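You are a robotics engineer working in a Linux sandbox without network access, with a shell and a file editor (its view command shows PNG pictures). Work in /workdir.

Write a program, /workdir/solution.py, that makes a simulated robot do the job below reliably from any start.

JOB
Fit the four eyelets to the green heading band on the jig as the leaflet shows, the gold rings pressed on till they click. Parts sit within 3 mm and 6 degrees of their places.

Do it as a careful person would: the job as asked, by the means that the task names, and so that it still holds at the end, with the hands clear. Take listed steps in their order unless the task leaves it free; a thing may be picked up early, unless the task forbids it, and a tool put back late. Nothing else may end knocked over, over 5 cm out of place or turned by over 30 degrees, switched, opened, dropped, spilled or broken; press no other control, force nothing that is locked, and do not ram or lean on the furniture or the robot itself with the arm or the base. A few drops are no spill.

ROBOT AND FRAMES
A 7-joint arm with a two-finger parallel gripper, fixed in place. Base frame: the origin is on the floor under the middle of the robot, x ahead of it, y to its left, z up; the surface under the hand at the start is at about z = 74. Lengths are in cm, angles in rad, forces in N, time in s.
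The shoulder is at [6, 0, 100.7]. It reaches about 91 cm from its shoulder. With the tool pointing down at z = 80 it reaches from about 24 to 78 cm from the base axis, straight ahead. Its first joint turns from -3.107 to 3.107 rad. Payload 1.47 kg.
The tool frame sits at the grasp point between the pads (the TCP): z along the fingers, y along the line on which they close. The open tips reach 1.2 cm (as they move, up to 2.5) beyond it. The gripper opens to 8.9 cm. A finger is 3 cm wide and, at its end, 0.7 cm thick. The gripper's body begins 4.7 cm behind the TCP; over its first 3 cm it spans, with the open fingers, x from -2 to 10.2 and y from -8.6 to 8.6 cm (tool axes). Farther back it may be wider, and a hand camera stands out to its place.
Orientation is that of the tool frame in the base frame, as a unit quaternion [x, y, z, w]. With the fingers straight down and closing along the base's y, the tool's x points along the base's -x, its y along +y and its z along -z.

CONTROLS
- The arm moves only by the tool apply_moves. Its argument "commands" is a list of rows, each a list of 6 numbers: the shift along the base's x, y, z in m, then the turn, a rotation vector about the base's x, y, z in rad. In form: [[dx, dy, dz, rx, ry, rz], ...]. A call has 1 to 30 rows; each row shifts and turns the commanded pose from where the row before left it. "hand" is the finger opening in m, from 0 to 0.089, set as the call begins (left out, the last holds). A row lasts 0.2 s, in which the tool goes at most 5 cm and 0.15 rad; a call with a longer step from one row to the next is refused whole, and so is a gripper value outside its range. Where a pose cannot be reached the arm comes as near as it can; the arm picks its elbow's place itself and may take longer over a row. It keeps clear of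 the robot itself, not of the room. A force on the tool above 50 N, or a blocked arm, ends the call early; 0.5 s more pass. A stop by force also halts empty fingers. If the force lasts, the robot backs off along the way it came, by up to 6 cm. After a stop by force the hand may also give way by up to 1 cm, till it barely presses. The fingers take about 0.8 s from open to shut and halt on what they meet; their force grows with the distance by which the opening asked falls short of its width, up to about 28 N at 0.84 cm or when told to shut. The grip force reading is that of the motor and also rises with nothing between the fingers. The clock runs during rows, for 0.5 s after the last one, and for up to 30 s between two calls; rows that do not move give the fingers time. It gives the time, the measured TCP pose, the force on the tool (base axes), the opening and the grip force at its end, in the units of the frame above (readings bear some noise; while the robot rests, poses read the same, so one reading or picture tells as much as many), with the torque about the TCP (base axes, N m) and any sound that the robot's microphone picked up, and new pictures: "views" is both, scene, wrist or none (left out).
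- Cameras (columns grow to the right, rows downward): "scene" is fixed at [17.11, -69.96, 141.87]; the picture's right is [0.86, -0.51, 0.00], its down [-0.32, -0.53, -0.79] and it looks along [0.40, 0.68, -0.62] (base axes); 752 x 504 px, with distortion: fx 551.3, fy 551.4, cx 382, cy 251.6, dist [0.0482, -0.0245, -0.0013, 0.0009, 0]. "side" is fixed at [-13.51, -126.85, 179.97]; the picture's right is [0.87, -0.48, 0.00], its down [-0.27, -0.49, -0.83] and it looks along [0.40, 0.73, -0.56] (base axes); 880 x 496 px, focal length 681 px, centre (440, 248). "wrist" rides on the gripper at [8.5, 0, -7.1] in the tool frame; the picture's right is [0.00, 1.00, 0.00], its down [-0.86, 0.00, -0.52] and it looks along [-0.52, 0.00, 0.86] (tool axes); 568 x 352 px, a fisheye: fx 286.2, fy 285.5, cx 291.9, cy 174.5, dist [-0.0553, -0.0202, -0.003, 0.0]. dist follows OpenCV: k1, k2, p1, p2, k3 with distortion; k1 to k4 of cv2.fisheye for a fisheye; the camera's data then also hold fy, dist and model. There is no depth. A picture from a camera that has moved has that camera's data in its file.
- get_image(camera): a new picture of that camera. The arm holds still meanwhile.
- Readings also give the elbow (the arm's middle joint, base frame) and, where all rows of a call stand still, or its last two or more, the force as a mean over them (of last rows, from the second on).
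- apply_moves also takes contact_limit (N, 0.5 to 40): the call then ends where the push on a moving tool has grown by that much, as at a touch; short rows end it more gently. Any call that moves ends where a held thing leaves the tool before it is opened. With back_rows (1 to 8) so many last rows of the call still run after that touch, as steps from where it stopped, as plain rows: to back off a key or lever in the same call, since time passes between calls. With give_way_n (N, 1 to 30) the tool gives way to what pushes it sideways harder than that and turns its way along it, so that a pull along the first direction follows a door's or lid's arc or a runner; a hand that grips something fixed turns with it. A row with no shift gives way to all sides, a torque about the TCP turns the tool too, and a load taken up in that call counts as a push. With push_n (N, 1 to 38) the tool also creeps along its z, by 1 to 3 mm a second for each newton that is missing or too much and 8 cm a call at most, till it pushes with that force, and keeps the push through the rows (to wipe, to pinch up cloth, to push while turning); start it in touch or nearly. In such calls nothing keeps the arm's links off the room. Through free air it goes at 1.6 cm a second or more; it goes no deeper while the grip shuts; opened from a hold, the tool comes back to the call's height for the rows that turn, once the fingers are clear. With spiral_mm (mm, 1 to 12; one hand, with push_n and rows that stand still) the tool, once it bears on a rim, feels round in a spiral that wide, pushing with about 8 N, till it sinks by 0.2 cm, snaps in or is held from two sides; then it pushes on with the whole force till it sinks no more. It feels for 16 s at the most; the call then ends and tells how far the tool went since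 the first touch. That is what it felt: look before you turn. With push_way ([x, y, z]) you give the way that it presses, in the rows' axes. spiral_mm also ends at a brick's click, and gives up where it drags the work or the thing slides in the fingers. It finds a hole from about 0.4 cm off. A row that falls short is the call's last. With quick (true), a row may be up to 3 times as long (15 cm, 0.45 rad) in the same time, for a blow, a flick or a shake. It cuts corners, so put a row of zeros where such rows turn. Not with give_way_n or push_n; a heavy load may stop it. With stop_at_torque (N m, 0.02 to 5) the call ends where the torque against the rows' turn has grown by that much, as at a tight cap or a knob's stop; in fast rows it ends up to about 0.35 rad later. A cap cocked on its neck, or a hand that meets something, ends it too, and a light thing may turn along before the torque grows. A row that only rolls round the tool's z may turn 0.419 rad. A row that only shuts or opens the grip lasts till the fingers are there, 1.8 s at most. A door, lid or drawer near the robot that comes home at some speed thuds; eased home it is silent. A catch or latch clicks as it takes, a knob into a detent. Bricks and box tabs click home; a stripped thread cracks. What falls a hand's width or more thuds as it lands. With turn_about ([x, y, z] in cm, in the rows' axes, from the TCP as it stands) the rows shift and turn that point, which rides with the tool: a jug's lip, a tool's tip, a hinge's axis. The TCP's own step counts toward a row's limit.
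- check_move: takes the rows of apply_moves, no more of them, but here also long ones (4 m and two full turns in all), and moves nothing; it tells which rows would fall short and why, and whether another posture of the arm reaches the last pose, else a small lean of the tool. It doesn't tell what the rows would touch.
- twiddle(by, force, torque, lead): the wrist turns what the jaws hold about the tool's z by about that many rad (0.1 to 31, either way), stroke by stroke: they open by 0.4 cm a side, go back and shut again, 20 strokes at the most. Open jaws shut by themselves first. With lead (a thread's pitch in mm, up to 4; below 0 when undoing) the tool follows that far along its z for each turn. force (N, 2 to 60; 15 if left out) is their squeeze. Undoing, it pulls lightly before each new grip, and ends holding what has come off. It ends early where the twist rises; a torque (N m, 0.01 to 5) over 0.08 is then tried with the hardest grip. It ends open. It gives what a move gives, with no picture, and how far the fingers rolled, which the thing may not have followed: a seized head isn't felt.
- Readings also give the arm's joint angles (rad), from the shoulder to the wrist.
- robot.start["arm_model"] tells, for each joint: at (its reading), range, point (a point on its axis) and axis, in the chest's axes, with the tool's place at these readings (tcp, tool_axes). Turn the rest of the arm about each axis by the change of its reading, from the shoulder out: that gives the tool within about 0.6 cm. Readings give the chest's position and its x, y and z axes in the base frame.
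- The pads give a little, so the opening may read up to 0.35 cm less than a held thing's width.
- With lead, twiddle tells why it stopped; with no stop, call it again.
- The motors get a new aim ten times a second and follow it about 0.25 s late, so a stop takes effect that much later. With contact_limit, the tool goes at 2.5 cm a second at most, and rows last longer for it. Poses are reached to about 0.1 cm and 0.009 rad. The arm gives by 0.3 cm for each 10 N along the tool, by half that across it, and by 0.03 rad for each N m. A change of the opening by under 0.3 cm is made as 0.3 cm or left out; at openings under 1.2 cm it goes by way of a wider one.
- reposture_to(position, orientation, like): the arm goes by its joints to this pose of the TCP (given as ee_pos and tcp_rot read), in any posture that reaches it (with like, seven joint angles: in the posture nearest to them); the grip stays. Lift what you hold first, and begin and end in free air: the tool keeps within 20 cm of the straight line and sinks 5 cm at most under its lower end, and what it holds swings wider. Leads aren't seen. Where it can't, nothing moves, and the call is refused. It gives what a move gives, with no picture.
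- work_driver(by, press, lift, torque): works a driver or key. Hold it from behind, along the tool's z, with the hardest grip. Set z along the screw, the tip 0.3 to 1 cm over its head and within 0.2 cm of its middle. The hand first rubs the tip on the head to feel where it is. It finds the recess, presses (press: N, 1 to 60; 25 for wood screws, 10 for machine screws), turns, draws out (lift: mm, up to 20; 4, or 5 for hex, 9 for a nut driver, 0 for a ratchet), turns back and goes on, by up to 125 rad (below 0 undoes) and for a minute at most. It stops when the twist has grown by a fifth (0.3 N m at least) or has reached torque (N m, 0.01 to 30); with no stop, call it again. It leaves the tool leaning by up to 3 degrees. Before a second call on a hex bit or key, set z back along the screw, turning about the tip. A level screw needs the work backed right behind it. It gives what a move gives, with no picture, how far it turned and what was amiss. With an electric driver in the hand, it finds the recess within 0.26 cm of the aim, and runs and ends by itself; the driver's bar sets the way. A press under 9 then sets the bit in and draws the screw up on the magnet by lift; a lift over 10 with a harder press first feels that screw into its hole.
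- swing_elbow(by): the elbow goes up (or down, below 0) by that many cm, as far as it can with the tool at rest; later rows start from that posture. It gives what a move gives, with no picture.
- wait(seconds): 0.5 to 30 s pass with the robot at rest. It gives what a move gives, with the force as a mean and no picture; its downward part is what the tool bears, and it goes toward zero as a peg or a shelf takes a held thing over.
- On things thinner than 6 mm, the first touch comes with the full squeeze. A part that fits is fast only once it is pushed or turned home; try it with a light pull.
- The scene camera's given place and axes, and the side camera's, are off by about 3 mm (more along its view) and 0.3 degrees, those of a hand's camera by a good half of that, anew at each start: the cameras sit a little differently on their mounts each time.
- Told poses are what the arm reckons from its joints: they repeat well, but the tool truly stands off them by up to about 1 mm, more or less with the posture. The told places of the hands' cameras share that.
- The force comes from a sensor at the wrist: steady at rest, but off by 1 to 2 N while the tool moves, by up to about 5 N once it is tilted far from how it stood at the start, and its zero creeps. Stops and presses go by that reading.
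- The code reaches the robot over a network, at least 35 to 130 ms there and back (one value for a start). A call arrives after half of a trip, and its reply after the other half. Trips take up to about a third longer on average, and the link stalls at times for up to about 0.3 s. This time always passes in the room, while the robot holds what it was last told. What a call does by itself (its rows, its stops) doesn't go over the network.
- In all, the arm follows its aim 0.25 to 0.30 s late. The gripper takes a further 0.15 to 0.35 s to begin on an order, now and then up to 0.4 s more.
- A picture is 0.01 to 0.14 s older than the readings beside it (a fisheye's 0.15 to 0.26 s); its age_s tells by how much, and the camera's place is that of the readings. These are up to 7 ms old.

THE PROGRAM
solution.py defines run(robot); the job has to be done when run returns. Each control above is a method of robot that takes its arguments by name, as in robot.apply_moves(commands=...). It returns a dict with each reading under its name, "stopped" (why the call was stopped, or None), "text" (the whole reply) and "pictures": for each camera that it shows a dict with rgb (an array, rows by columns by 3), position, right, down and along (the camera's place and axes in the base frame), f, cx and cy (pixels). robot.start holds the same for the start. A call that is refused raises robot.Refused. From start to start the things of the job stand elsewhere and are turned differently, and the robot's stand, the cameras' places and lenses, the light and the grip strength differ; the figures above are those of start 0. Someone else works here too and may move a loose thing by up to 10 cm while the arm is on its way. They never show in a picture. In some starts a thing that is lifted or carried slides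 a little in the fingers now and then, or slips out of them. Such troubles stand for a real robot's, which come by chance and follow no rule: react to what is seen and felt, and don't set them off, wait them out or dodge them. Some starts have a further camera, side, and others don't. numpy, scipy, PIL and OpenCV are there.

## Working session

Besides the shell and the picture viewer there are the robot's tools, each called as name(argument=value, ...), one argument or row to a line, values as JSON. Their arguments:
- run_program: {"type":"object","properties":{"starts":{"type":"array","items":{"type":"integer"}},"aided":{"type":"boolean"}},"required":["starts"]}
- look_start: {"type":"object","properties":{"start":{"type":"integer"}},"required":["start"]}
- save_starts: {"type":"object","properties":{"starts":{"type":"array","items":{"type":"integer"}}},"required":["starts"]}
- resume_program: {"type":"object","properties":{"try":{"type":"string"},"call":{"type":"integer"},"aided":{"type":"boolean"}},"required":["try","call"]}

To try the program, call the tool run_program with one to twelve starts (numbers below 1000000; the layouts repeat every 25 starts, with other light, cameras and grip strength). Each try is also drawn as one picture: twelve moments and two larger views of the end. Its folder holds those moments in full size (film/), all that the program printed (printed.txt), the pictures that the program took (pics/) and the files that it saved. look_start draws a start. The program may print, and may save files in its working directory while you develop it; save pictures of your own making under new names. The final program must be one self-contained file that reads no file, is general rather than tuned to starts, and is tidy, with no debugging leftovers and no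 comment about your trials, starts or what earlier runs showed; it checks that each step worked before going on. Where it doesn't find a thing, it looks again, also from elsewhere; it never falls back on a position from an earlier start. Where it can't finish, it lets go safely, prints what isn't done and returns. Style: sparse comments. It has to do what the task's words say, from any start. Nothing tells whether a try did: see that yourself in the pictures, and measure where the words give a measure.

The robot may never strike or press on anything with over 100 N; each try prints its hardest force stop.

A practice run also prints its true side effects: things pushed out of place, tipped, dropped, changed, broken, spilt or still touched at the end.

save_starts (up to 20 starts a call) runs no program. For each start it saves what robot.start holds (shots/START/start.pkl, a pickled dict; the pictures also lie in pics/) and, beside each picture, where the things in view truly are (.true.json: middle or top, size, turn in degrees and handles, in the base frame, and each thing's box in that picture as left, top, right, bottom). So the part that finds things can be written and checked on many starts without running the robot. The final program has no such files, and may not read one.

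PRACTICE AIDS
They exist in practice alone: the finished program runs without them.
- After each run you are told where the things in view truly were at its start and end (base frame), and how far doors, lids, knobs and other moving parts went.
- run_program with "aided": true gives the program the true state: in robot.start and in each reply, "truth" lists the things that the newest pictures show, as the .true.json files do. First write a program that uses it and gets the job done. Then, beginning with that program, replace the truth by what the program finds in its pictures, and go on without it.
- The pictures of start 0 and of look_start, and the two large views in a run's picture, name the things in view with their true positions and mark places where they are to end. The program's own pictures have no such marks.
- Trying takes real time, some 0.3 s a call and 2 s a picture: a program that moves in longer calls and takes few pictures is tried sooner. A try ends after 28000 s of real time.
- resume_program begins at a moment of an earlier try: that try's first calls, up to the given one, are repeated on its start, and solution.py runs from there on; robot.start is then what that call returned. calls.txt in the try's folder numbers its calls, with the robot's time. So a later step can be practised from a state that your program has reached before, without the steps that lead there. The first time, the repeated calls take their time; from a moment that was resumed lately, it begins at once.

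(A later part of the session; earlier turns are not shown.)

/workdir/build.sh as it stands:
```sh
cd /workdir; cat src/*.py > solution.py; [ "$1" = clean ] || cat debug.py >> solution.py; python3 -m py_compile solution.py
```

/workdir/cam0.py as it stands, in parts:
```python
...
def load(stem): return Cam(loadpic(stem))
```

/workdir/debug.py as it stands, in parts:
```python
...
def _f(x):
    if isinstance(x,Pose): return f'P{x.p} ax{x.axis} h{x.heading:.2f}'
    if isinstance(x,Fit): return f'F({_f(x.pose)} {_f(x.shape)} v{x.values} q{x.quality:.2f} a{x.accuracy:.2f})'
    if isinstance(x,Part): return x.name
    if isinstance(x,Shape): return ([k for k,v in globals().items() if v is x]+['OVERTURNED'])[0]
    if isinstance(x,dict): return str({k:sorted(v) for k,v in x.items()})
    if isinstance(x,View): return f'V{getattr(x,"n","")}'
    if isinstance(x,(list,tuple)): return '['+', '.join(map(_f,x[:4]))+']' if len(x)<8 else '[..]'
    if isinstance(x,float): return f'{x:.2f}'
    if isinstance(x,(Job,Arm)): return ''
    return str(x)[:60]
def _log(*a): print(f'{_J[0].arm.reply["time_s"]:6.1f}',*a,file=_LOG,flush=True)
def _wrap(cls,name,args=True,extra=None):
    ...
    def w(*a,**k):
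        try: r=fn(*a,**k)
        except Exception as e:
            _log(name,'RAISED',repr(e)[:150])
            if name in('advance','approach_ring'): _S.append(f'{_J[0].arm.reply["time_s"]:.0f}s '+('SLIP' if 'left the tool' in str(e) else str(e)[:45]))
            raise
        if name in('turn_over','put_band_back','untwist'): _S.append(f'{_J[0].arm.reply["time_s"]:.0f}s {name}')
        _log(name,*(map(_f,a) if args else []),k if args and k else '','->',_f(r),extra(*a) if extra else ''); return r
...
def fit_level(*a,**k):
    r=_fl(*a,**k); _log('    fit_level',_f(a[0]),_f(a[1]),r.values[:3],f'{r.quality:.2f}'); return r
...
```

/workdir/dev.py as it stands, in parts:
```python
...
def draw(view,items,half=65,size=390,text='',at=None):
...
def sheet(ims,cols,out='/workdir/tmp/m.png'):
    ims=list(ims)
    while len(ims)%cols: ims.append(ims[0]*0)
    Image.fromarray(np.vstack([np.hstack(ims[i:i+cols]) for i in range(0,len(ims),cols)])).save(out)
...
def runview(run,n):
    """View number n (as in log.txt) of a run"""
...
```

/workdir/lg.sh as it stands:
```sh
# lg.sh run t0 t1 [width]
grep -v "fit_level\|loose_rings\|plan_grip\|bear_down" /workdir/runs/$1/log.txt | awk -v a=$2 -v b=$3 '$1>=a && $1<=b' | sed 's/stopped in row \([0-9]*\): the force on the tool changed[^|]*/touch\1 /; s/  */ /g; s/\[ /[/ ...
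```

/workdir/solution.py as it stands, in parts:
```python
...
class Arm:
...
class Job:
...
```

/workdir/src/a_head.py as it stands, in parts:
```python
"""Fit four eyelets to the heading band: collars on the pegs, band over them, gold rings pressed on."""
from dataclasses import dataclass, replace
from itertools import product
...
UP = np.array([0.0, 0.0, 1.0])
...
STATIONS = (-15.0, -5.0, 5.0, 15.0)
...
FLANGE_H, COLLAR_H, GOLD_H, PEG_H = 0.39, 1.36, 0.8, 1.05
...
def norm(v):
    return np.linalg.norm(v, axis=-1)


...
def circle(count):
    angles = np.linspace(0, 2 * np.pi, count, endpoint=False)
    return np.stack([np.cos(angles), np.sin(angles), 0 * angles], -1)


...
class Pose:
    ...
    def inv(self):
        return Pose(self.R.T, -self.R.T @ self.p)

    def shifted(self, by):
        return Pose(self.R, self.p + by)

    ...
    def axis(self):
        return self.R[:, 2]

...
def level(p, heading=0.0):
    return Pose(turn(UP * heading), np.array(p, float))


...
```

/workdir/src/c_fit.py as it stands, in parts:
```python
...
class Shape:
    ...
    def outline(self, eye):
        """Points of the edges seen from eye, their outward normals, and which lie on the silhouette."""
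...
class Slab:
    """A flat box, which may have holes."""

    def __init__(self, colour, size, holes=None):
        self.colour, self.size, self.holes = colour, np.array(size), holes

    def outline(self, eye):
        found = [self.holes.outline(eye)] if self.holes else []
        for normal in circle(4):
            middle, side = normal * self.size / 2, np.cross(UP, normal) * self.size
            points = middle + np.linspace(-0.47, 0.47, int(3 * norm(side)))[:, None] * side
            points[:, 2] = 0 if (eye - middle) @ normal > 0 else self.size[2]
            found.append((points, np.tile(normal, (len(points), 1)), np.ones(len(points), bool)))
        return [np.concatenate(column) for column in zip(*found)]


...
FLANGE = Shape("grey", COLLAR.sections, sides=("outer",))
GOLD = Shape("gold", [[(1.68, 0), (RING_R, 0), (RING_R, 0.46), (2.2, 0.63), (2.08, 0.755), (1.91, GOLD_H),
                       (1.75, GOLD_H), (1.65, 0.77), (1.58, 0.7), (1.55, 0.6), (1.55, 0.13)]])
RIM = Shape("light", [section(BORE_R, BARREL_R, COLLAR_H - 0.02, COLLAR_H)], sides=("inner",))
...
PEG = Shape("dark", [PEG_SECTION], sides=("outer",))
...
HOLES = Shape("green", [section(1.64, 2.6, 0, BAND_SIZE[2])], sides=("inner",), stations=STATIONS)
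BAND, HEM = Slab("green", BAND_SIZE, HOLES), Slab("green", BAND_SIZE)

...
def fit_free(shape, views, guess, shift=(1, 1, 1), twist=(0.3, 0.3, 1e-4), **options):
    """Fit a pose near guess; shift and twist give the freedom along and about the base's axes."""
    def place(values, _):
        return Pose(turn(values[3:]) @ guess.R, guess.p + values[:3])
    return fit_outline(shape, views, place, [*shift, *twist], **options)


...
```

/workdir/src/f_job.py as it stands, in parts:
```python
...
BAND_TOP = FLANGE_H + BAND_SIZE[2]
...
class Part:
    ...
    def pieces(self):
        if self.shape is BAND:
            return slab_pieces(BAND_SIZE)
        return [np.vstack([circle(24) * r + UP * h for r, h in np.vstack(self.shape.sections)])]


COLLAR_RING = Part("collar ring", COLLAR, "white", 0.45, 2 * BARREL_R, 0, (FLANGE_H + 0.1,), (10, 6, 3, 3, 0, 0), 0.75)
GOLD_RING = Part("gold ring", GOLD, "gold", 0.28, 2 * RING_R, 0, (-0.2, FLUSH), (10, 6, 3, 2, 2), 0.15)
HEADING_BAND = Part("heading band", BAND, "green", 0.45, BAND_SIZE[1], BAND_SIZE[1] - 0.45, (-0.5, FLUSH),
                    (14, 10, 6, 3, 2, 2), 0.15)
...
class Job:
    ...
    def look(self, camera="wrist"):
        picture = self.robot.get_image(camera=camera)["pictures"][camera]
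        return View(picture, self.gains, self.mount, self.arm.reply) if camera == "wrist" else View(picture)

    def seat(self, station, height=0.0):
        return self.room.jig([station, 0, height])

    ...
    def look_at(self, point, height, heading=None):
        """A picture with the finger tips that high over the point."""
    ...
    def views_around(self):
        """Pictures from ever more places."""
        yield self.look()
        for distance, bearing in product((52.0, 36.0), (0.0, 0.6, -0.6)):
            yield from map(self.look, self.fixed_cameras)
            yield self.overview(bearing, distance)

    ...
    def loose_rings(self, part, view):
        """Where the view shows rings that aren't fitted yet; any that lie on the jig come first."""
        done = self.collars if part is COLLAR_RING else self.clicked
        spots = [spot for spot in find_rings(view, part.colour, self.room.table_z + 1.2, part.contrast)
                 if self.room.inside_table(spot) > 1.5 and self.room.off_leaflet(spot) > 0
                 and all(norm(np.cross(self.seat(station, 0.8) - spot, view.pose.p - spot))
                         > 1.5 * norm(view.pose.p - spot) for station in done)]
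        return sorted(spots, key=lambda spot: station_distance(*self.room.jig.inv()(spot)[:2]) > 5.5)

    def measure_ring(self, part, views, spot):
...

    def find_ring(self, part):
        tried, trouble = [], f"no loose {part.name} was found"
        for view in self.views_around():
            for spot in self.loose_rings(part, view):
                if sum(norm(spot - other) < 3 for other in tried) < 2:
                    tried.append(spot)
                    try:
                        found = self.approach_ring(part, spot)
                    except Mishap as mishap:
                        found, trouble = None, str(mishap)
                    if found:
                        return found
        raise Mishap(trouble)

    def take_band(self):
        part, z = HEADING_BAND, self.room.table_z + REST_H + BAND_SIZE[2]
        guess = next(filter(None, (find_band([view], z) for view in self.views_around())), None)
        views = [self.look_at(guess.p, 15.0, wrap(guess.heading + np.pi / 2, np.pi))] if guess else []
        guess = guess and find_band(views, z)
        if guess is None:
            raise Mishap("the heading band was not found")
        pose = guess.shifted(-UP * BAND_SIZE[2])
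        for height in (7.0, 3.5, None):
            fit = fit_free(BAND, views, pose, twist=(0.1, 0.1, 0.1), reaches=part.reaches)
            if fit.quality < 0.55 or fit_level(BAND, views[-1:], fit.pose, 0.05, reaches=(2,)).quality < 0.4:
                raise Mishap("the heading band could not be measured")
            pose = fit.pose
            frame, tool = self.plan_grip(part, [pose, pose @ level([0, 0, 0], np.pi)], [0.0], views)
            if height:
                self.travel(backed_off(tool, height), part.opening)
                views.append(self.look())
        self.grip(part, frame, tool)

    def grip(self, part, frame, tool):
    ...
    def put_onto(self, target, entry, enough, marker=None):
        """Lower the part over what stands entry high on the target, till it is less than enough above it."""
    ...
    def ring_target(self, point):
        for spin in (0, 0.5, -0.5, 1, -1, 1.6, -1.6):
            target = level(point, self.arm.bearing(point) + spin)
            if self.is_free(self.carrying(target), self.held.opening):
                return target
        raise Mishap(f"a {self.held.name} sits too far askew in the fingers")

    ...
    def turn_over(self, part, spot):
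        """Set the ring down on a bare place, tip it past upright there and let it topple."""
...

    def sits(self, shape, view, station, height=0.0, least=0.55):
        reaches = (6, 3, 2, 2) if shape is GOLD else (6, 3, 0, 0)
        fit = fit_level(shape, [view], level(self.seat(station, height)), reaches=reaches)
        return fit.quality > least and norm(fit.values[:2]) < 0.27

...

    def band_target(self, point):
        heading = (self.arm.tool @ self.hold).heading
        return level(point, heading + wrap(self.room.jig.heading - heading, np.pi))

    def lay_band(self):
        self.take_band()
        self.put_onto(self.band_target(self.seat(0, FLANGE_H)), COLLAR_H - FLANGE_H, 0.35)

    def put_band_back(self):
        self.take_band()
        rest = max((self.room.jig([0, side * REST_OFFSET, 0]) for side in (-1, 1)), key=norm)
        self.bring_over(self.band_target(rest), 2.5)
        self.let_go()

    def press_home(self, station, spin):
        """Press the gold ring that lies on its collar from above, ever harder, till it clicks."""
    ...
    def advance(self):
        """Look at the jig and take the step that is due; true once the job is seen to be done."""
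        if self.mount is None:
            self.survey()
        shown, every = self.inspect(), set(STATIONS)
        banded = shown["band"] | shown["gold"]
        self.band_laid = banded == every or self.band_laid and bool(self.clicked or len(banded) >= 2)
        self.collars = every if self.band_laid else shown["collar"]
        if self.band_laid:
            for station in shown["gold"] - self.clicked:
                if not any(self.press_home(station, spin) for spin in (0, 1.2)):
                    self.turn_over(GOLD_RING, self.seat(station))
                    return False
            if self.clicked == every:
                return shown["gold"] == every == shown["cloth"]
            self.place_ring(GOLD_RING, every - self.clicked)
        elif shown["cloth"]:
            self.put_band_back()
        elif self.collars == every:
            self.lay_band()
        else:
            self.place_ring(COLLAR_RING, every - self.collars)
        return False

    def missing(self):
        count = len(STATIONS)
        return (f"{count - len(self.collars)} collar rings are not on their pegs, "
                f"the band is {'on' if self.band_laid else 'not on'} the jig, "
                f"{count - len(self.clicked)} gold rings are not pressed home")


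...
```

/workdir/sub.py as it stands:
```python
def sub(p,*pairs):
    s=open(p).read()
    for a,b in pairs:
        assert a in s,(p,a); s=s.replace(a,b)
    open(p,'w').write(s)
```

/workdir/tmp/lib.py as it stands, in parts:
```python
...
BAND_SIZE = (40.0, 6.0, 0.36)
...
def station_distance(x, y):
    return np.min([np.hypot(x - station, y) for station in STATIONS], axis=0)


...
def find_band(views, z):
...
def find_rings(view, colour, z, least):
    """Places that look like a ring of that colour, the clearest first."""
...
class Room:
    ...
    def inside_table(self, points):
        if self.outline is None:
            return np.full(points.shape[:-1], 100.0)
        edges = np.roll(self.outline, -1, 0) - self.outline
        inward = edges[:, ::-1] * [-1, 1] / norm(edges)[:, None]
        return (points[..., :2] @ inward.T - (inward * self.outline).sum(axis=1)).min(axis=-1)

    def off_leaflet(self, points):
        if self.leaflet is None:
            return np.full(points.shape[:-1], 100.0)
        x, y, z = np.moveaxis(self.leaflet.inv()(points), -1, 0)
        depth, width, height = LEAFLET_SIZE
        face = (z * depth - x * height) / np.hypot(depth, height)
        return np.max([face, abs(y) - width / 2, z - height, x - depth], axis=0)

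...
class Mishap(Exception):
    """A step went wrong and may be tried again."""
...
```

```bash
cd /workdir && python3 - <<'EOF'
import re
from sub import sub
s=open('src/f_job.py').read()
a=s.index('    def sits(self'); b=s.index('    def band_target(')
s=s[:a]+'''    def state_of(self, station, view):
        """What lies uppermost at that peg: peg, collar, band, gold, or else a muddle with or without the band."""
        def share(colour, radius, height):
            return np.mean(view.share(colour, self.seat(station, height) + radius * circle(24)) > 0.5)

        def sits(shape, least, height=0.0, finest=0):
            fit = fit_level(shape, [view], level(self.seat(station, height)), reaches=(6, 3, finest, finest))
            return fit.quality > least and norm(fit.values[:2]) < 0.3

        green = share("green", 2.5, BAND_TOP)
        if green > 0.15:
            if sits(GOLD, 0.4, BAND_TOP, 2):
                return "gold"
            return "band" if green > 0.85 and sits(RIM, 0.72) else "band muddle"
        if share("wood", 2.0, 0) > 0.85:
            return "peg"
        return "collar" if sits(RIM, 0.72) and sits(FLANGE, 0.62) else "muddle"

    def inspect(self):
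        """The stations by their states; an unclear one gets a second, closer look."""
        stations = defaultdict(set)
        for pair in sorted((STATIONS[:2], STATIONS[2:]), key=lambda p: norm(self.seat(p[0]) - self.arm.tool.p)):
            view = self.look_at(self.seat(np.mean(pair)), 9.0)
            for station in pair:
                state = self.state_of(station, view)
                if "muddle" in state:
                    state = self.state_of(station, self.look_at(self.seat(station), 7.0))
                stations[state].add(station)
        return stations

    def place_ring(self, part, vacant, muddled):
        """Put a ring, from a muddled station if there is one, on the farthest vacant station."""
        lying, frame, tool = self.find_ring(part, [self.seat(station) for station in muddled])
        if lying is not part:
            return self.turn_over(part, frame.p)
        vacant = vacant or {station for station in muddled if norm(self.seat(station) - frame.p) < 5.5}
        if not vacant:
            raise Mishap(f"no peg is seen to be ready for a {part.name}")
        station = max(vacant, key=lambda s: norm(self.seat(s) - frame.p))
        self.grip(part, frame, tool)
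        if part is COLLAR_RING:
            self.put_onto(self.ring_target(self.seat(station)), PEG_H, 0.25, PEG)
        else:
            self.put_onto(self.ring_target(self.seat(station, BAND_TOP)), COLLAR_H - BAND_TOP, 0.34, RIM)

'''+s[b:]
a=s.index('        shown, every = self.inspect()'); b=s.index('    def missing(')
s=s[:a]+'''        showing, every = self.inspect(), set(STATIONS)
        banded = showing["band"] | showing["gold"]
        self.band_laid = banded == every or self.band_laid and bool(self.clicked or len(banded) >= 2)
        self.collars = every if self.band_laid else showing["collar"]
        self.clicked -= showing["band"]
        if self.clicked == every:
            if showing["gold"] != every:
                raise Mishap("a gold ring that clicked is not seen in its place")
            return True
        if self.band_laid and showing["gold"] - self.clicked:
            station = min(showing["gold"] - self.clicked)
            if not any(self.press_home(station, spin) for spin in (0, 1.2)):
                self.turn_over(GOLD_RING, self.seat(station))
        elif self.band_laid:
            self.place_ring(GOLD_RING, showing["band"], every - banded - self.clicked)
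        elif banded or showing["band muddle"]:
            self.put_band_back()
        elif self.collars == every:
            self.lay_band()
        else:
            self.place_ring(COLLAR_RING, showing["peg"], showing["muddle"])
        return False

'''+s[b:]
open('src/f_job.py','w').write(s)
sub('src/f_job.py',
('''    def find_ring(self, part):
        tried, trouble = [], f"no loose {part.name} was found"
        for view in self.views_around():
            for spot in self.loose_rings(part, view):
''','''    def find_ring(self, part, first):
        tried, trouble = [], f"no loose {part.name} was found"
        for view in self.views_around():
            for spot in first + self.loose_rings(part, view):
'''),
('''aren't fitted yet; any that lie on the jig come first."""
        done = self.collars if part is COLLAR_RING else self.clicked
        spots = [spot for spot in find_rings(view, part.colour, self.room.table_z + 1.2, part.contrast)
                 if self.room.inside_table(spot) > 1.5 and self.room.off_leaflet(spot) > 0
                 and all(norm(np.cross(self.seat(station, 0.8) - spot, view.pose.p - spot))
                         > 1.5 * norm(view.pose.p - spot) for station in done)]
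        return sorted(spots, key=lambda spot: station_distance(*self.room.jig.inv()(spot)[:2]) > 5.5)
''','''aren't fitted yet."""
        done = self.collars if part is COLLAR_RING else self.clicked
        return [spot for spot in find_rings(view, part.colour, self.room.table_z + 1.2, part.contrast)
                if self.room.inside_table(spot) > 1.5 and self.room.off_leaflet(spot) > 0
                and all(norm(np.cross(self.seat(station, 0.8) - spot, view.pose.p - spot))
                        > 1.5 * norm(view.pose.p - spot) for station in done)]
'''))
sub('src/a_head.py',('from dataclasses','from collections import defaultdict\nfrom dataclasses'))
sub('debug.py',("str({k:sorted(v) for k,v in x.items()})","str({k:sorted(v) for k,v in x.items() if v})"),("isinstance(x,Shape)","isinstance(x,(Shape,Slab))"))
EOF
cat > tmp/t6.py <<'EOF'
import sys; sys.path.insert(0,'/workdir')
from dev import *
np.set_printoptions(precision=2)
for d in sorted(glob.glob('runs/01[78]*')):
    run=os.path.basename(d); M=pickle.load(open(d+'/meta.pkl','rb'))
    for l in open(d+'/log.txt'):
        if 'set_opening  5.55' in l:
            t=float(l.split()[0]); ns=[m['n'] for m in M if m['reply']['time_s']<t-1][-3:]
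            V=[runview(run,n) for n in ns]; g=find_band(V[:1],75.96); out=f'{run} {t:.0f}'
            for S in (HOLES,HEM,BAND):
                pose=g.shifted(-UP*.36)
                for k in (1,2,3):
                    f=fit_free(S,V[:k],pose,twist=(.1,.1,.1),reaches=HEADING_BAND.reaches); pose=f.pose
                out+=f' | {pose.p} {pose.axis[:2]} q{f.quality:.2f}'
            print(out)
EOF
python3 tmp/t6.py
```

```text
017_start1 217 | [68.16 -9.99 75.6 ] [ 0.01 -0.  ] q0.98 | [68.14 -9.99 75.45] [-0.05 -0.  ] q1.00 | [68.15 -9.98 75.53] [-0.04 -0.  ] q0.97
017_start2 209 | [68.35 -0.07 75.67] [0.01 0.  ] q0.98 | [68.34 -0.15 75.52] [-0.05 -0.  ] q0.99 | [68.34 -0.09 75.59] [-0.04  0.  ] q0.96
017_start34 234 | [68.16 -0.05 75.7 ] [ 0.01 -0.  ] q0.96 | [68.15 -0.06 75.51] [-0.04 -0.  ] q0.96 | [68.15 -0.08 75.6 ] [-0.03  0.  ] q0.95
017_start7 212 | [68.31 -0.01 75.67] [ 0.01 -0.  ] q0.99 | [68.29 -0.04 75.5 ] [-0.05 -0.  ] q1.00 | [68.31  0.02 75.58] [-0.04 -0.  ] q0.96
018_start10 235 | [68.09  0.03 75.54] [ 0. -0.] q0.99 | [68.08  0.07 75.4 ] [-0.03  0.  ] q0.96 | [68.09  0.05 75.47] [-0.02 -0.  ] q0.98
018_start13 226 | [68.19  0.12 75.51] [ 0.01 -0.  ] q0.97 | [68.18  0.11 75.32] [-0.03  0.  ] q0.96 | [68.19  0.15 75.42] [-0.02 -0.  ] q0.95
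018_start14 486 | [68.18  5.07 75.61] [0.01 0.  ] q0.96 | [68.17  4.97 75.44] [-0.03 -0.  ] q0.98 | [68.17  5.04 75.52] [-0.03  0.  ] q0.94
018_start14 522 | [55.26  5.14 76.53] [0.26 0.01] q0.70 | [55.25  5.35 75.98] [-0.08  0.  ] q0.96 | [55.25  5.12 75.91] [-0.06  0.  ] q0.79
018_start14 549 | [55.1   5.04 76.48] [ 0.13 -0.02] q0.72 | [54.97  5.06 75.79] [-0.03  0.  ] q1.00 | [54.98  5.08 75.83] [-0.03  0.  ] q0.81
018_start14 574 | [54.81  5.06 76.6 ] [-0.29  0.01] q0.88 | [54.85  5.01 76.45] [-0.29  0.01] q1.00 | [54.84  5.02 76.49] [-0.29  0.01] q0.90
018_start25 519 | [68.21 -0.04 75.63] [ 0. -0.] q0.93 | [68.21 -0.08 75.49] [-0.03 -0.  ] q0.96 | [68.22 -0.06 75.55] [-0.03  0.  ] q0.93
018_start25 556 | [55.15 -0.05 76.32] [ 0.15 -0.02] q0.72 | [55.13  0.   75.87] [-0.02  0.  ] q0.99 | [55.13 -0.08 75.91] [-0.03  0.  ] q0.82
018_start25 584 | [55.14 -0.03 76.5 ] [ 0.08 -0.01] q0.74 | [55.03  0.   75.8 ] [-0.02  0.  ] q1.00 | [55.04  0.   75.83] [-0.02  0.  ] q0.82
018_start29 205 | [68.25  0.08 75.64] [0.01 0.  ] q0.97 | [68.24  0.11 75.53] [-0.07  0.  ] q0.99 | [68.25  0.1  75.59] [-0.04  0.  ] q0.96
018_start3 250 | [68.22 -9.99 75.56] [0.01 0.  ] q0.99 | [68.21 -9.97 75.4 ] [-0.03  0.  ] q0.97 | [68.22 -9.97 75.49] [-0.02 -0.  ] q0.98
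018_start30 206 | [68.18  0.14 75.69] [ 0. -0.] q0.97 | [68.16  0.19 75.53] [-0.05  0.  ] q0.96 | [68.17  0.17 75.61] [-0.03 -0.  ] q0.96
018_start8 262 | [68.21  9.88 75.63] [ 0.01 -0.  ] q0.97 | [68.2   9.87 75.43] [-0.03 -0.  ] q0.99 | [68.21  9.86 75.54] [-0.03 -0.  ] q0.96
```

```bash
cd /workdir && cat > tmp/t6.py <<'EOF'
import sys; sys.path.insert(0,'/workdir')
from dev import *
np.set_printoptions(precision=2)
ims=[]
for d in sorted(glob.glob('runs/01[78]*'))[2:8]:
    run=os.path.basename(d); M=pickle.load(open(d+'/meta.pkl','rb'))
    for l in open(d+'/log.txt'):
        if 'set_opening  5.55' in l:
            t=float(l.split()[0]); ns=[m['n'] for m in M if m['reply']['time_s']<t-1 and m['camera']=='wrist'][-4:]
            V=[runview(run,n) for n in ns]; g=find_band(V[1:2],75.96); out=f'{run} {t:.0f}'
            for S in (HOLES,HEM,Slab('green',(40,6.1,.36))):
                pose=g.shifted(-UP*.36)
                for k in (2,3,4):
                    f=fit_free(S,V[:k],pose,twist=(.1,.1,.1),reaches=HEADING_BAND.reaches); pose=f.pose
                out+=f' | {pose.p} {pose.axis[:2]} q{f.quality:.2f}'
                if S is HOLES and len(ims)<2: ims.append(draw(V[-1],[(BAND,pose)],half=130,size=520,at=V[-1].tool([4,0,6])))
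            print(out)
sheet(ims,2)
EOF
python3 tmp/t6.py
```

```text
017_start34 234 | [68.16 -0.06 75.68] [ 0.01 -0.  ] q0.95 | [68.15 -0.06 75.51] [-0.02 -0.  ] q0.96 | [68.12 -0.07 75.41] [-0.08 -0.  ] q0.88
017_start7 212 | [68.31 -0.01 75.66] [ 0.01 -0.  ] q0.96 | [68.3  -0.05 75.5 ] [-0.04 -0.  ] q0.98 | [68.27 -0.04 75.4 ] [-0.09 -0.  ] q0.88
018_start10 235 | [68.09  0.02 75.53] [ 0. -0.] q0.98 | [68.09  0.07 75.4 ] [-0.02  0.  ] q0.96 | [68.06  0.04 75.29] [-0.07  0.  ] q0.87
018_start13 226 | [68.19  0.12 75.51] [ 0.01 -0.  ] q0.96 | [68.19  0.11 75.32] [-0.02  0.  ] q0.96 | [68.16  0.09 75.21] [-0.07  0.  ] q0.89
018_start14 486 | [68.18  5.07 75.61] [0.01 0.  ] q0.95 | [68.18  4.98 75.44] [-0.02 -0.  ] q0.98 | [68.15  4.99 75.33] [-0.07 -0.  ] q0.91
018_start14 522 | [55.24  5.11 76.45] [0.26 0.  ] q0.68 | [55.25  5.26 75.91] [-0.06  0.  ] q0.97 | [55.21  5.21 75.83] [-0.09  0.  ] q0.97
018_start14 549 | [55.11  5.04 76.5 ] [ 0.17 -0.01] q0.73 | [54.97  5.12 75.82] [-0.04  0.  ] q0.99 | [54.94  5.1  75.77] [-0.08  0.  ] q0.98
018_start14 574 | [54.81  5.07 76.63] [-0.29  0.01] q0.84 | [54.85  5.06 76.47] [-0.29  0.01] q0.99 | [54.83  5.05 76.42] [-0.31  0.01] q0.95
018_start25 519 | [68.21 -0.04 75.62] [ 0. -0.] q0.91 | [68.22 -0.07 75.48] [-0.03 -0.  ] q0.96 | [68.2  -0.06 75.37] [-0.06 -0.  ] q0.94
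018_start25 556 | [55.17 -0.05 76.4 ] [ 0.2  -0.01] q0.70 | [55.12  0.03 75.89] [-0.03  0.  ] q0.98 | [55.1   0.01 75.84] [-0.07  0.  ] q0.98
018_start25 584 | [55.16 -0.04 76.5 ] [ 0.14 -0.02] q0.74 | [55.03  0.02 75.82] [-0.02  0.  ] q0.99 | [55.    0.01 75.76] [-0.06  0.  ] q0.99
```

View /workdir/tmp/m.png

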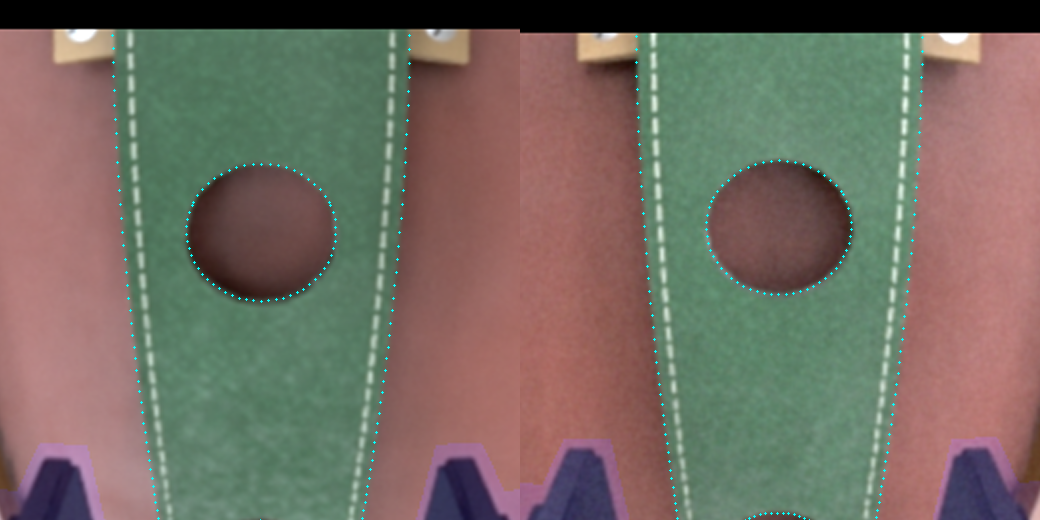

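```bash
cd /workdir && sed -i "s/for S in (HOLES,HEM,Slab('green',(40,6.1,.36))):/for S in (HOLES,Slab('green',(39.9,5.92,.36)),Slab('green',(39.8,5.92,.36)),Slab('green',(39.8,5.92,.36),HOLES)):/; s/\[-4:\]/[-3:]/; s/V\[1:2\]/V[:1]/; s/(2,3,4)/(1,2,3)/" tmp/t6.py && python3 tmp/t6.py | sed 's/  */ /g'
```

```text
017_start34 234 | [68.16 -0.05 75.7 ] [ 0.01 -0. ] q0.96 | [68.16 -0.07 75.62] [-0. -0.] q0.96 | [68.16 -0.06 75.63] [-0. -0.] q0.96 | [68.16 -0.06 75.66] [ 0. -0.] q0.96
017_start7 212 | [68.31 -0.01 75.67] [ 0.01 -0. ] q0.99 | [68.31 -0.05 75.59] [-0.02 0. ] q0.99 | [68.31 -0.05 75.6 ] [-0.02 -0. ] q1.00 | [68.32 -0. 75.64] [-0.01 -0. ] q0.99
018_start10 235 | [68.09 0.03 75.54] [ 0. -0.] q0.99 | [68.1 0.06 75.51] [-0. 0.] q0.98 | [68.1 0.01 75.51] [-0. 0.] q0.96 | [68.1 0.03 75.54] [-0. 0.] q0.99
018_start13 226 | [68.19 0.12 75.51] [ 0.01 -0. ] q0.97 | [68.2 0.1 75.42] [-0. 0.] q0.95 | [68.2 0.05 75.42] [-0. 0.] q0.95 | [68.2 0.13 75.49] [0. 0.] q0.96
018_start14 486 | [68.18 5.07 75.61] [0.01 0. ] q0.96 | [68.18 4.99 75.55] [-0.01 -0. ] q0.98 | [68.18 4.98 75.56] [-0.01 -0. ] q0.98 | [68.19 5.06 75.58] [-0. -0.] q0.96
018_start14 522 | [55.26 5.14 76.53] [0.26 0.01] q0.70 | [55.29 5.47 76.09] [-0.06 0. ] q0.97 | [55.29 5.35 76.07] [-0.05 0. ] q0.96 | [55.27 5.13 75.97] [-0.03 0. ] q0.81
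018_start14 549 | [55.1 5.04 76.48] [ 0.13 -0.02] q0.72 | [55. 5.04 75.87] [0. 0.] q1.00 | [54.99 5.05 75.88] [0. 0.] q1.00 | [55. 5.07 75.9 ] [0. 0.] q0.83
018_start14 574 | [54.81 5.06 76.6 ] [-0.29 0.01] q0.88 | [54.85 5.03 76.52] [-0.28 0.01] q1.00 | [54.85 5.03 76.52] [-0.28 0.01] q1.00 | [54.84 5.04 76.55] [-0.28 0.01] q0.92
018_start25 519 | [68.21 -0.04 75.63] [ 0. -0.] q0.93 | [68.23 -0.06 75.6 ] [-0.01 -0. ] q0.96 | [68.23 -0.07 75.6 ] [-0.01 -0. ] q0.96 | [68.22 -0.04 75.62] [-0.01 -0. ] q0.95
018_start25 556 | [55.15 -0.05 76.32] [ 0.15 -0.02] q0.72 | [55.15 0.05 75.96] [0.01 0. ] q0.98 | [55.15 0.01 75.96] [0.01 0. ] q0.99 | [55.15 -0.08 75.97] [ 0.01 -0. ] q0.83
018_start25 584 | [55.14 -0.03 76.5 ] [ 0.08 -0.01] q0.74 | [55.06 -0.04 75.9 ] [0.02 0. ] q0.99 | [55.06 -0.01 75.9 ] [0.02 0. ] q1.00 | [55.06 -0.01 75.92] [0.01 0.01] q0.83
```

```bash
cd /workdir && python3 - <<'EOF'
from sub import sub
sub('src/c_fit.py',('''    """A flat box, which may have holes."""

    def __init__(self, colour, size, holes=None):
        self.colour, self.size, self.holes = colour, np.array(size), holes
''','''    """A flat box with holes."""

    def __init__(self, size, holes):
        self.colour, self.size, self.holes = holes.colour, size, holes
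'''),('[self.holes.outline(eye)] if self.holes else []','[self.holes.outline(eye)]'),
('BAND, HEM = Slab("green", BAND_SIZE, HOLES), Slab("green", BAND_SIZE)','BAND = Slab(np.subtract(BAND_SIZE, (0.15, 0.08, 0)), HOLES)'))
sub('src/f_job.py',('Part("heading band", BAND,','Part("heading band", HOLES,'),('if self.shape is BAND:','if self.shape is HOLES:'),
('fit_level(BAND, views[-1:], fit.pose, 0.05, reaches=(2,)).quality < 0.4','fit_level(BAND, views[-1:], fit.pose, 0.05, reaches=(2,)).quality < 0.55'))
EOF
for f in runs/01[2678]*/log.txt; do grep -h " grip \|left the tool" $f | grep -v RAISED | grep -B1 "left the tool" | sed 's/  */ /g; s/J\[.*//; s/the held.*measured one//; s/STOP.HEARD stopped in//; s/F\[.*\] w/w/' | tr '\n' ' ' | sed "s|^|$f |; s|$|\n|"; done; sh lg.sh 018_start8 75 112 200 | grep "measure\|RAISED"; sh lg.sh 018_start8 165 195 200 | grep "measure\|RAISED"
```

```text
runs/012_start1/log.txt  225.1 grip -> None   254.0  row 3:  | [55.27, 5.02, 79.64] w2.6 g0.1   277.5 grip -> None   285.4  row 25:  | [48.76, 4.76, 81.68] w2.52 g1.6  
runs/012_start10/log.txt  250.2 grip -> None   279.0  row 7:  | [55.12, 15.03, 80.76] w2.56 g0.1   313.2 grip -> None   351.5  row 9:  | [55.16, 15.0, 80.84] w2.56 g0.1  -- 1684.0 grip -> None  1823.0  row 5:  | [61.89, 17.41, 78.2] w3.36 g0.1  
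runs/012_start11/log.txt  92.3 grip -> None   97.7  row 18:  | [51.61, -4.6, 82.26] w0.0 g21.9  
runs/012_start2/log.txt  344.1 grip -> None   369.3  row 6:  | [55.3, -15.18, 80.79] w2.72 g0.1   402.5 grip -> None   406.5  row 13:  | [52.56, -14.83, 81.81] w1.85 g1.9  
runs/012_start3/log.txt  93.4 grip -> None   97.7  row 13:  | [53.28, -14.41, 81.7] w0.0 g17.5  --  172.7 grip -> None   174.0  row 3:  | [72.91, 32.03, 81.73] w0.0 g22.3  --  296.2 grip -> None   340.8  row 5:  | [55.2, -49.49, 78.7] w3.36 g0.2   358.3 grip -> None   390.6  row 5:  | [55.23, -14.96, 79.96] w2.69 g0.0  --  592.0 grip -> None   594.5  row 6:  | [54.27, -16.13, 81.76] w2.85 g1.8  
runs/012_start4/log.txt  318.2 grip -> None   344.7  row 6:  | [55.29, -4.85, 81.0] w2.09 g0.1  -- 2230.2 grip -> None  2281.0  row 8:  | [55.31, -4.91, 81.71] w2.61 g0.1  
runs/012_start5/log.txt  220.8 grip -> None   249.6  row 5:  | [55.2, 14.81, 79.67] w1.64 g0.0   273.0 grip -> None   277.3  row 6:  | [53.67, 13.29, 81.8] w2.44 g1.6  --  851.3 grip -> None   891.5  row 7:  | [55.21, 14.86, 79.64] w2.04 g0.0   911.9 grip -> None   912.8  row 2:  | [55.26, 13.54, 81.65] w2.96 g1.0  
runs/012_start7/log.txt  64.0 grip -> None   67.7  row 10:  | [49.78, -0.97, 81.64] w0.0 g16.6  --  138.9 grip -> None   141.3  row 4:  | [59.26, 22.93, 81.94] w0.0 g20.0   243.8 grip -> None   248.2  row 13:  | [52.87, 5.89, 81.64] w0.0 g22.5  
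runs/016_start12/log.txt  75.3 grip -> None   80.7  row 19:  | [44.7, -8.93, 81.24] w1.95 g2.2  
runs/017_start1/log.txt  251.4 grip -> None   287.5  row 5:  | [54.94, 4.95, 80.59] w2.52 g0.0  --  353.7 grip -> None   389.8  row 5:  | [54.81, -14.87, 80.21] w2.48 g0.0  
runs/017_start2/log.txt  290.4 grip -> None   322.2  row 3:  | [55.14, 4.95, 80.03] w2.08 g0.1  --  389.0 grip -> None   420.7  row 4:  | [55.14, -14.98, 80.26] w2.41 g0.2  
runs/017_start34/log.txt  170.5 grip -> None   171.9  row 3:  | [74.92, 34.29, 81.43] w0.0 g20.4  
runs/018_start13/log.txt  313.0 grip -> None   346.0  row 4:  | [54.97, 5.0, 80.24] w2.08 g0.0  --  415.0 grip -> None   446.2  row 4:  | [54.99, -14.89, 80.16] w2.12 g0.0  
runs/018_start14/log.txt  69.7 grip -> None   70.9  row 3:  | [41.87, 39.94, 81.1] w0.0 g22.6  
runs/018_start25/log.txt  613.1 grip -> None   649.4  row 4:  | [55.04, 14.86, 80.0] w2.53 g0.1  
runs/018_start29/log.txt  341.3 grip -> None   373.6  row 4:  | [55.26, -4.9, 80.5] w2.44 g0.0  
runs/018_start3/log.txt  77.5 grip -> None   80.4  row 5:  | [54.23, 17.37, 81.14] w0.0 g22.9  --  386.8 grip -> None   419.9  row 5:  | [55.01, -14.99, 80.4] w2.53 g0.0   436.6 grip -> None   468.7  row 4:  | [55.08, -24.93, 80.58] w2.53 g0.0  
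runs/018_start30/log.txt  244.8 grip -> None   278.6  row 4:  | [54.91, 14.97, 80.46] w2.32 g0.0  --  350.5 grip -> None   380.3  row 4:  | [55.0, -4.85, 80.2] w2.36 g0.0   397.2 grip -> None   432.7  row 5:  | [54.97, -14.73, 80.22] w2.12 g0.1  
runs/018_start8/log.txt  71.7 grip -> None   75.3  row 10:  | [53.22, 10.15, 81.62] w0.0 g22.1  --  160.2 grip -> None   164.7  row 14:  | [52.63, 24.57, 82.08] w0.0 g22.2  --  295.6 grip -> None   331.3  row 6:  | [55.12, 24.88, 80.94] w2.52 g0.0  
 75.3 STOP/HEARD stopped in row 10: the held thing left the tool; the commanded pose is now the measured one | [53.22, 10.15, 81.62] F[0.0, -0.5, 0.1] w0.0 g22.1 
 75.3 put_onto RAISED Mishap('stopped in row 10: the held thing left the tool; the commanded pose is now the measured one')
 75.3 advance RAISED Mishap('stopped in row 10: the held thing left the tool; the commanded pose is now the measured one')
 83.3 measure_ring collar ring [V25wr] [52.6 20. 75.2] -> F(P[53.24 18.78 75.35] ax[0. 0. 1.] h-0.00 COLLAR v[0.06 0.04 0.11 -0. 0. -0.] q0.91 a0.79) 
 87.3 measure_ring collar ring [V25wr, V26wr] [53.24 18.78 75.35] -> F(P[53.32 18.85 75.55] ax[-0. 0. 1.] h-0.00 COLLAR v[-0.01 0. -0. -0. -0. -0.] q0.89 a0.75) 
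 173.6 measure_ring collar ring [V47wr] [53.8 32. 75.2] -> F(P[54.15 30.48 75.35] ax[0. 0. 1.] h-0.00 COLLAR v[0.03 0.03 0.05 -0. 0. -0.] q0.91 a0.85) 
 175.9 measure_ring collar ring [V47wr, V48wr] [54.15 30.48 75.35] -> F(P[54.17 30.49 75.42] ax[0. 0. 1.] h-0.00 COLLAR v[0.01 0. 0.01 -0. 0. -0.] q0.89 a0.77) 
```

```bash
cd /workdir && cat > tmp/drop.py <<'EOF'

# practice harness: lets parts fall at random points of a carry
_PLAN={'collar ring':1,'heading band':1,'gold ring':3}; _RNG=[]; _CARRY=[False]
_snd0=Arm.send
def _snd2(self,rows,opening=None,**o):
    job=_J[0]
    if not _RNG: _RNG.append(np.random.default_rng(int(self.robot.start['pictures']['scene']['rgb'].sum())))
    if _CARRY[0] and job.held and len(rows)>4 and not o and norm(np.array(rows)[:,:2].sum(0))>0.03 and _PLAN.get(job.held.name,0)>0 and (job.held is HEADING_BAND or _RNG[0].random()<0.7):
        _PLAN[job.held.name]-=1; k=int(_RNG[0].integers(0,len(rows)-2))
        if k: _snd0(self,rows[:k])
        _snd0(self,rows[k:k+4],job.held.opening); _snd0(self,[self.STILL]*2,0)
        _log('DROP',job.held.name,k,len(rows)); _S.append('D'+job.held.name[0])
        return 'the held thing left the tool'
    return _snd0(self,rows,opening,**o)
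Arm.send=_snd2
_po=Job.put_onto
def _po2(self,*a):
    _CARRY[0]=True
    try: return _po(self,*a)
    finally: _CARRY[0]=False
Job.put_onto=_po2
EOF
python3 - <<'EOF'
from sub import sub
sub('debug.py',("""if name in('turn_over','put_band_back','untwist')""","""if name in('turn_over','put_band_back')"""))
EOF
sh build.sh && cat tmp/drop.py >> solution.py && python3 -m py_compile solution.py && echo ok
```

```text
ok
```

run_program(
  starts=[14,25,31,37,28,35],
  aided=true,
)

```text
start 14: the program ran to its end; ended at 549 s after 395 calls; force stops 0; side effects: none; picture: runs/019_start14/film.png
truly, at the start (base frame, cm): collar ring middle [60.4, 53.4, 74.7], turned -160.0 degrees; collar ring middle [70.9, 31.8, 74.7], turned 163.0 degrees; collar ring middle [42.1, 40.0, 74.7], turned -67.0 degrees; collar ring middle [54.4, 38.7, 75.6], turned 96.0 degrees; heading band middle [68.2, 5.0, 75.8], turned -90.0 degrees; face ring middle [55.1, -26.1, 75.3], turned -91.0 degrees; face ring middle [56.0, -34.8, 75.3], turned -92.0 degrees; face ring middle [64.3, -27.7, 75.3], turned -89.0 degrees; face ring middle [64.0, -34.4, 75.3], turned -85.0 degrees
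truly, at the end (base frame, cm): collar ring middle [55.2, 10.0, 76.2], turned 166.0 degrees; collar ring middle [55.2, 20.0, 76.2], turned 160.0 degrees; collar ring middle [55.2, -9.9, 76.2], turned -105.0 degrees; collar ring middle [55.1, 0.0, 76.2], turned 59.0 degrees; heading band middle [55.1, 5.1, 76.1], turned -90.0 degrees; face ring middle [55.2, -9.9, 76.7], turned -92.0 degrees; face ring middle [55.2, 20.0, 76.7], turned -14.0 degrees; face ring middle [55.1, 0.0, 76.7], turned -22.0 degrees; face ring middle [55.2, 10.0, 76.7], turned -4.0 degrees; eyelet leaflet middle [87.6, -1.4, 87.3], turned -87.0 degrees
All four eyelets are fitted and have clicked.
Dc; 76s SLIP; Dh; 247s SLIP; Dg; 274s SLIP; Dg; 305s SLIP; Dg; 332s SLIP; snap23; snap14; snap20; snap25 cpu 41

start 25: the program ran to its end; ended at 1022 s after 654 calls; force stops 0; side effects: none; picture: runs/019_start25/film.png
truly, at the start (base frame, cm): collar ring middle [72.4, 28.0, 74.7], turned -176.0 degrees; collar ring middle [40.9, 36.4, 74.7], turned 6.0 degrees; collar ring middle [58.6, 46.5, 74.7], turned 36.0 degrees; collar ring middle [74.4, 40.4, 74.7], turned 58.0 degrees; heading band middle [68.2, 0.0, 75.8], turned -90.0 degrees; face ring middle [55.2, -32.7, 75.3], turned -80.0 degrees; face ring middle [55.2, -39.5, 75.3], turned -90.0 degrees; face ring middle [63.9, -30.4, 75.3], turned -94.0 degrees; face ring middle [64.2, -39.8, 75.3], turned -90.0 degrees
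truly, at the end (base frame, cm): collar ring middle [55.1, 5.0, 76.2], turned 168.0 degrees; collar ring middle [55.1, -15.0, 76.2], turned -56.0 degrees; collar ring middle [55.2, 15.0, 76.2], turned 9.0 degrees; collar ring middle [55.1, -5.0, 76.2], turned 31.0 degrees; heading band middle [55.1, -0.1, 76.1], turned -90.0 degrees; face ring middle [55.2, 15.0, 76.7], turned -11.0 degrees; face ring middle [55.1, -5.0, 76.7], turned -22.0 degrees; face ring middle [55.1, -15.0, 76.7], turned -150.0 degrees; face ring middle [55.1, 5.0, 76.7], turned 106.0 degrees; eyelet leaflet middle [92.8, -10.2, 87.3], turned -88.0 degrees
All four eyelets are fitted and have clicked.
Dc; 81s SLIP; Dh; 226s SLIP; snap20; Dg; 349s SLIP; 440s turn_over; Dg; 480s SLIP; 554s turn_over; Dg; 588s SLIP; 623s SLIP; snap21; 705s SLIP; 778s turn_over; 853s turn_over; snap18; 959s SLIP; snap27 cpu 78

start 31: the program ran to its end; ended at 386 s after 265 calls; force stops 0; side effects: none; picture: runs/019_start31/film.png
truly, at the start (base frame, cm): collar ring middle [47.6, 25.6, 74.7], turned 60.0 degrees; collar ring middle [44.2, 35.8, 74.7], turned 81.0 degrees; collar ring middle [70.3, 26.4, 74.7], turned -40.0 degrees; collar ring middle [72.2, 35.1, 74.7], turned -129.0 degrees; heading band middle [68.2, 0.0, 75.8], turned -90.0 degrees; face ring middle [55.2, -32.3, 75.3], turned -84.0 degrees; face ring middle [55.2, -39.5, 75.3], turned -90.0 degrees; face ring middle [63.9, -31.9, 75.3], turned -99.0 degrees; face ring middle [64.0, -39.6, 75.3], turned -96.0 degrees
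truly, at the end (base frame, cm): collar ring middle [55.2, -15.0, 76.2], turned 11.0 degrees; collar ring middle [55.2, 15.0, 76.2], turned 43.0 degrees; collar ring middle [55.1, 5.0, 76.2], turned -57.0 degrees; collar ring middle [55.2, -5.0, 76.2], turned -164.0 degrees; heading band middle [60.0, 0.0, 75.4], turned -90.0 degrees; face ring middle [55.2, -32.3, 75.3], turned -84.0 degrees; face ring middle [55.2, -39.5, 75.3], turned -90.0 degrees; face ring middle [63.9, -31.9, 75.3], turned -99.0 degrees; face ring middle [64.0, -39.6, 75.3], turned -96.0 degrees; eyelet leaflet middle [88.7, -9.2, 87.3], turned -87.0 degrees
Not done: 4 collar rings are not on their pegs, the band is not on the jig, 4 gold rings are not pressed home (a heading band lies where it can't be gripped).
Dc; 78s SLIP; Dh; 258s SLIP; 283s a heading band slipped out of the fingers; 308s a heading band lies where it can't be gripped; 333s a heading band lies where it can't be gripped; 358s a heading band lies where it can't be gripped; 382s a heading band lies where it can't be gripped cpu 38

start 37: the program ran to its end; ended at 706 s after 489 calls; force stops 0; side effects: none; picture: runs/019_start37/film.png
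truly, at the start (base frame, cm): collar ring middle [55.4, 24.8, 74.7], turned -102.0 degrees; collar ring middle [48.0, 39.6, 74.7], turned 159.0 degrees; collar ring middle [47.0, 24.1, 74.7], turned -167.0 degrees; collar ring middle [67.4, 48.1, 74.7], turned -169.0 degrees; heading band middle [73.2, 0.0, 75.8], turned -90.0 degrees; face ring middle [60.5, -32.2, 75.3], turned -87.0 degrees; face ring middle [60.2, -39.5, 75.3], turned -90.0 degrees; face ring middle [69.7, -30.9, 75.3], turned -92.0 degrees; face ring middle [69.9, -39.4, 75.3], turned -92.0 degrees
truly, at the end (base frame, cm): collar ring middle [60.1, -5.0, 76.2], turned -61.0 degrees; collar ring middle [60.1, -15.0, 76.2], turned 98.0 degrees; collar ring middle [60.2, 15.0, 76.2], turned 177.0 degrees; collar ring middle [60.2, 5.0, 76.2], turned 169.0 degrees; heading band middle [60.2, 0.0, 76.1], turned -90.0 degrees; face ring middle [60.2, 5.0, 76.7], turned -71.0 degrees; face ring middle [60.1, -5.0, 76.7], turned -29.0 degrees; face ring middle [60.2, 15.0, 76.7], turned -22.0 degrees; face ring middle [60.1, -15.0, 76.7], turned -59.0 degrees; eyelet leaflet middle [94.7, 9.1, 87.3], turned -81.0 degrees
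All four eyelets are fitted and have clicked.
Dc; 76s SLIP; Dh; 248s SLIP; 286s a heading band slipped out of the fingers; 318s a heading band slipped out of the fingers; 360s put_band_back; Dg; 426s SLIP; snap16; Dg; 507s SLIP; Dg; 539s SLIP; snap17; snap30; snap16 cpu 53

start 28: the program ran to its end; ended at 568 s after 403 calls; force stops 0; side effects: none; picture: runs/019_start28/film.png
truly, at the start (base frame, cm): collar ring middle [37.4, 8.1, 74.7], turned 81.0 degrees; collar ring middle [72.9, 32.1, 74.7], turned 45.0 degrees; collar ring middle [65.5, 21.7, 75.5], turned -141.0 degrees; collar ring middle [54.5, 29.8, 75.6], turned -141.0 degrees; heading band middle [68.2, -10.0, 75.8], turned -90.0 degrees; face ring middle [54.9, -41.9, 75.3], turned -84.0 degrees; face ring middle [55.2, -49.5, 75.3], turned -90.0 degrees; face ring middle [64.3, -40.6, 75.3], turned -90.0 degrees; face ring middle [63.8, -47.9, 75.3], turned -91.0 degrees
truly, at the end (base frame, cm): collar ring middle [55.1, -15.0, 76.2], turned 61.0 degrees; collar ring middle [55.2, 5.0, 76.2], turned 19.0 degrees; collar ring middle [55.2, -4.9, 76.2], turned -159.0 degrees; collar ring middle [55.2, -25.0, 76.2], turned 170.0 degrees; heading band middle [55.2, -9.9, 76.1], turned -90.0 degrees; face ring middle [55.2, -25.0, 76.7], turned -73.0 degrees; face ring middle [55.1, -15.0, 76.7], turned -40.0 degrees; face ring middle [55.2, 5.0, 76.7], turned -20.0 degrees; face ring middle [55.2, -4.9, 76.7], turned -97.0 degrees; eyelet leaflet middle [88.3, -3.6, 87.3], turned -78.0 degrees
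All four eyelets are fitted and have clicked.
Dc; 106s SLIP; Dh; 242s SLIP; Dg; 272s SLIP; Dg; 299s SLIP; Dg; 325s SLIP; snap24; snap20; snap21; snap15 cpu 38

start 35: the program ran to its end; ended at 671 s after 455 calls; force stops 0; side effects: none; picture: runs/019_start35/film.png
truly, at the start (base frame, cm): collar ring middle [49.3, 47.1, 74.7], turned -132.0 degrees; collar ring middle [72.1, 26.4, 74.7], turned 37.0 degrees; collar ring middle [76.6, 37.6, 74.7], turned -144.0 degrees; collar ring middle [81.8, 16.8, 74.7], turned -54.0 degrees; heading band middle [68.2, 0.0, 75.8], turned -90.0 degrees; face ring middle [55.5, -33.1, 75.3], turned -96.0 degrees; face ring middle [55.2, -39.5, 75.3], turned -90.0 degrees; face ring middle [64.2, -33.1, 75.3], turned -85.0 degrees; face ring middle [64.2, -39.8, 75.3], turned -90.0 degrees
truly, at the end (base frame, cm): collar ring middle [55.2, 15.0, 76.2], turned -147.0 degrees; collar ring middle [55.1, -5.0, 76.2], turned 8.0 degrees; collar ring middle [55.2, -15.0, 76.2], turned 171.0 degrees; collar ring middle [55.1, 5.0, 76.2], turned -19.0 degrees; heading band middle [55.1, -0.1, 76.1], turned -90.0 degrees; face ring middle [55.2, -15.0, 76.7], turned 62.0 degrees; face ring middle [55.1, 5.0, 76.7], turned -38.0 degrees; face ring middle [55.2, 15.0, 76.7], turned 1.0 degrees; face ring middle [55.1, -5.0, 76.7], turned -31.0 degrees; eyelet leaflet middle [84.5, -10.6, 87.3], turned -95.0 degrees
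All four eyelets are fitted and have clicked.
Dc; 115s SLIP; Dh; 265s SLIP; Dg; 328s SLIP; 392s the grip on a gold ring failed; Dg; 428s SLIP; snap13; Dg; 508s SLIP; snap15; snap24; snap21 cpu 47
```

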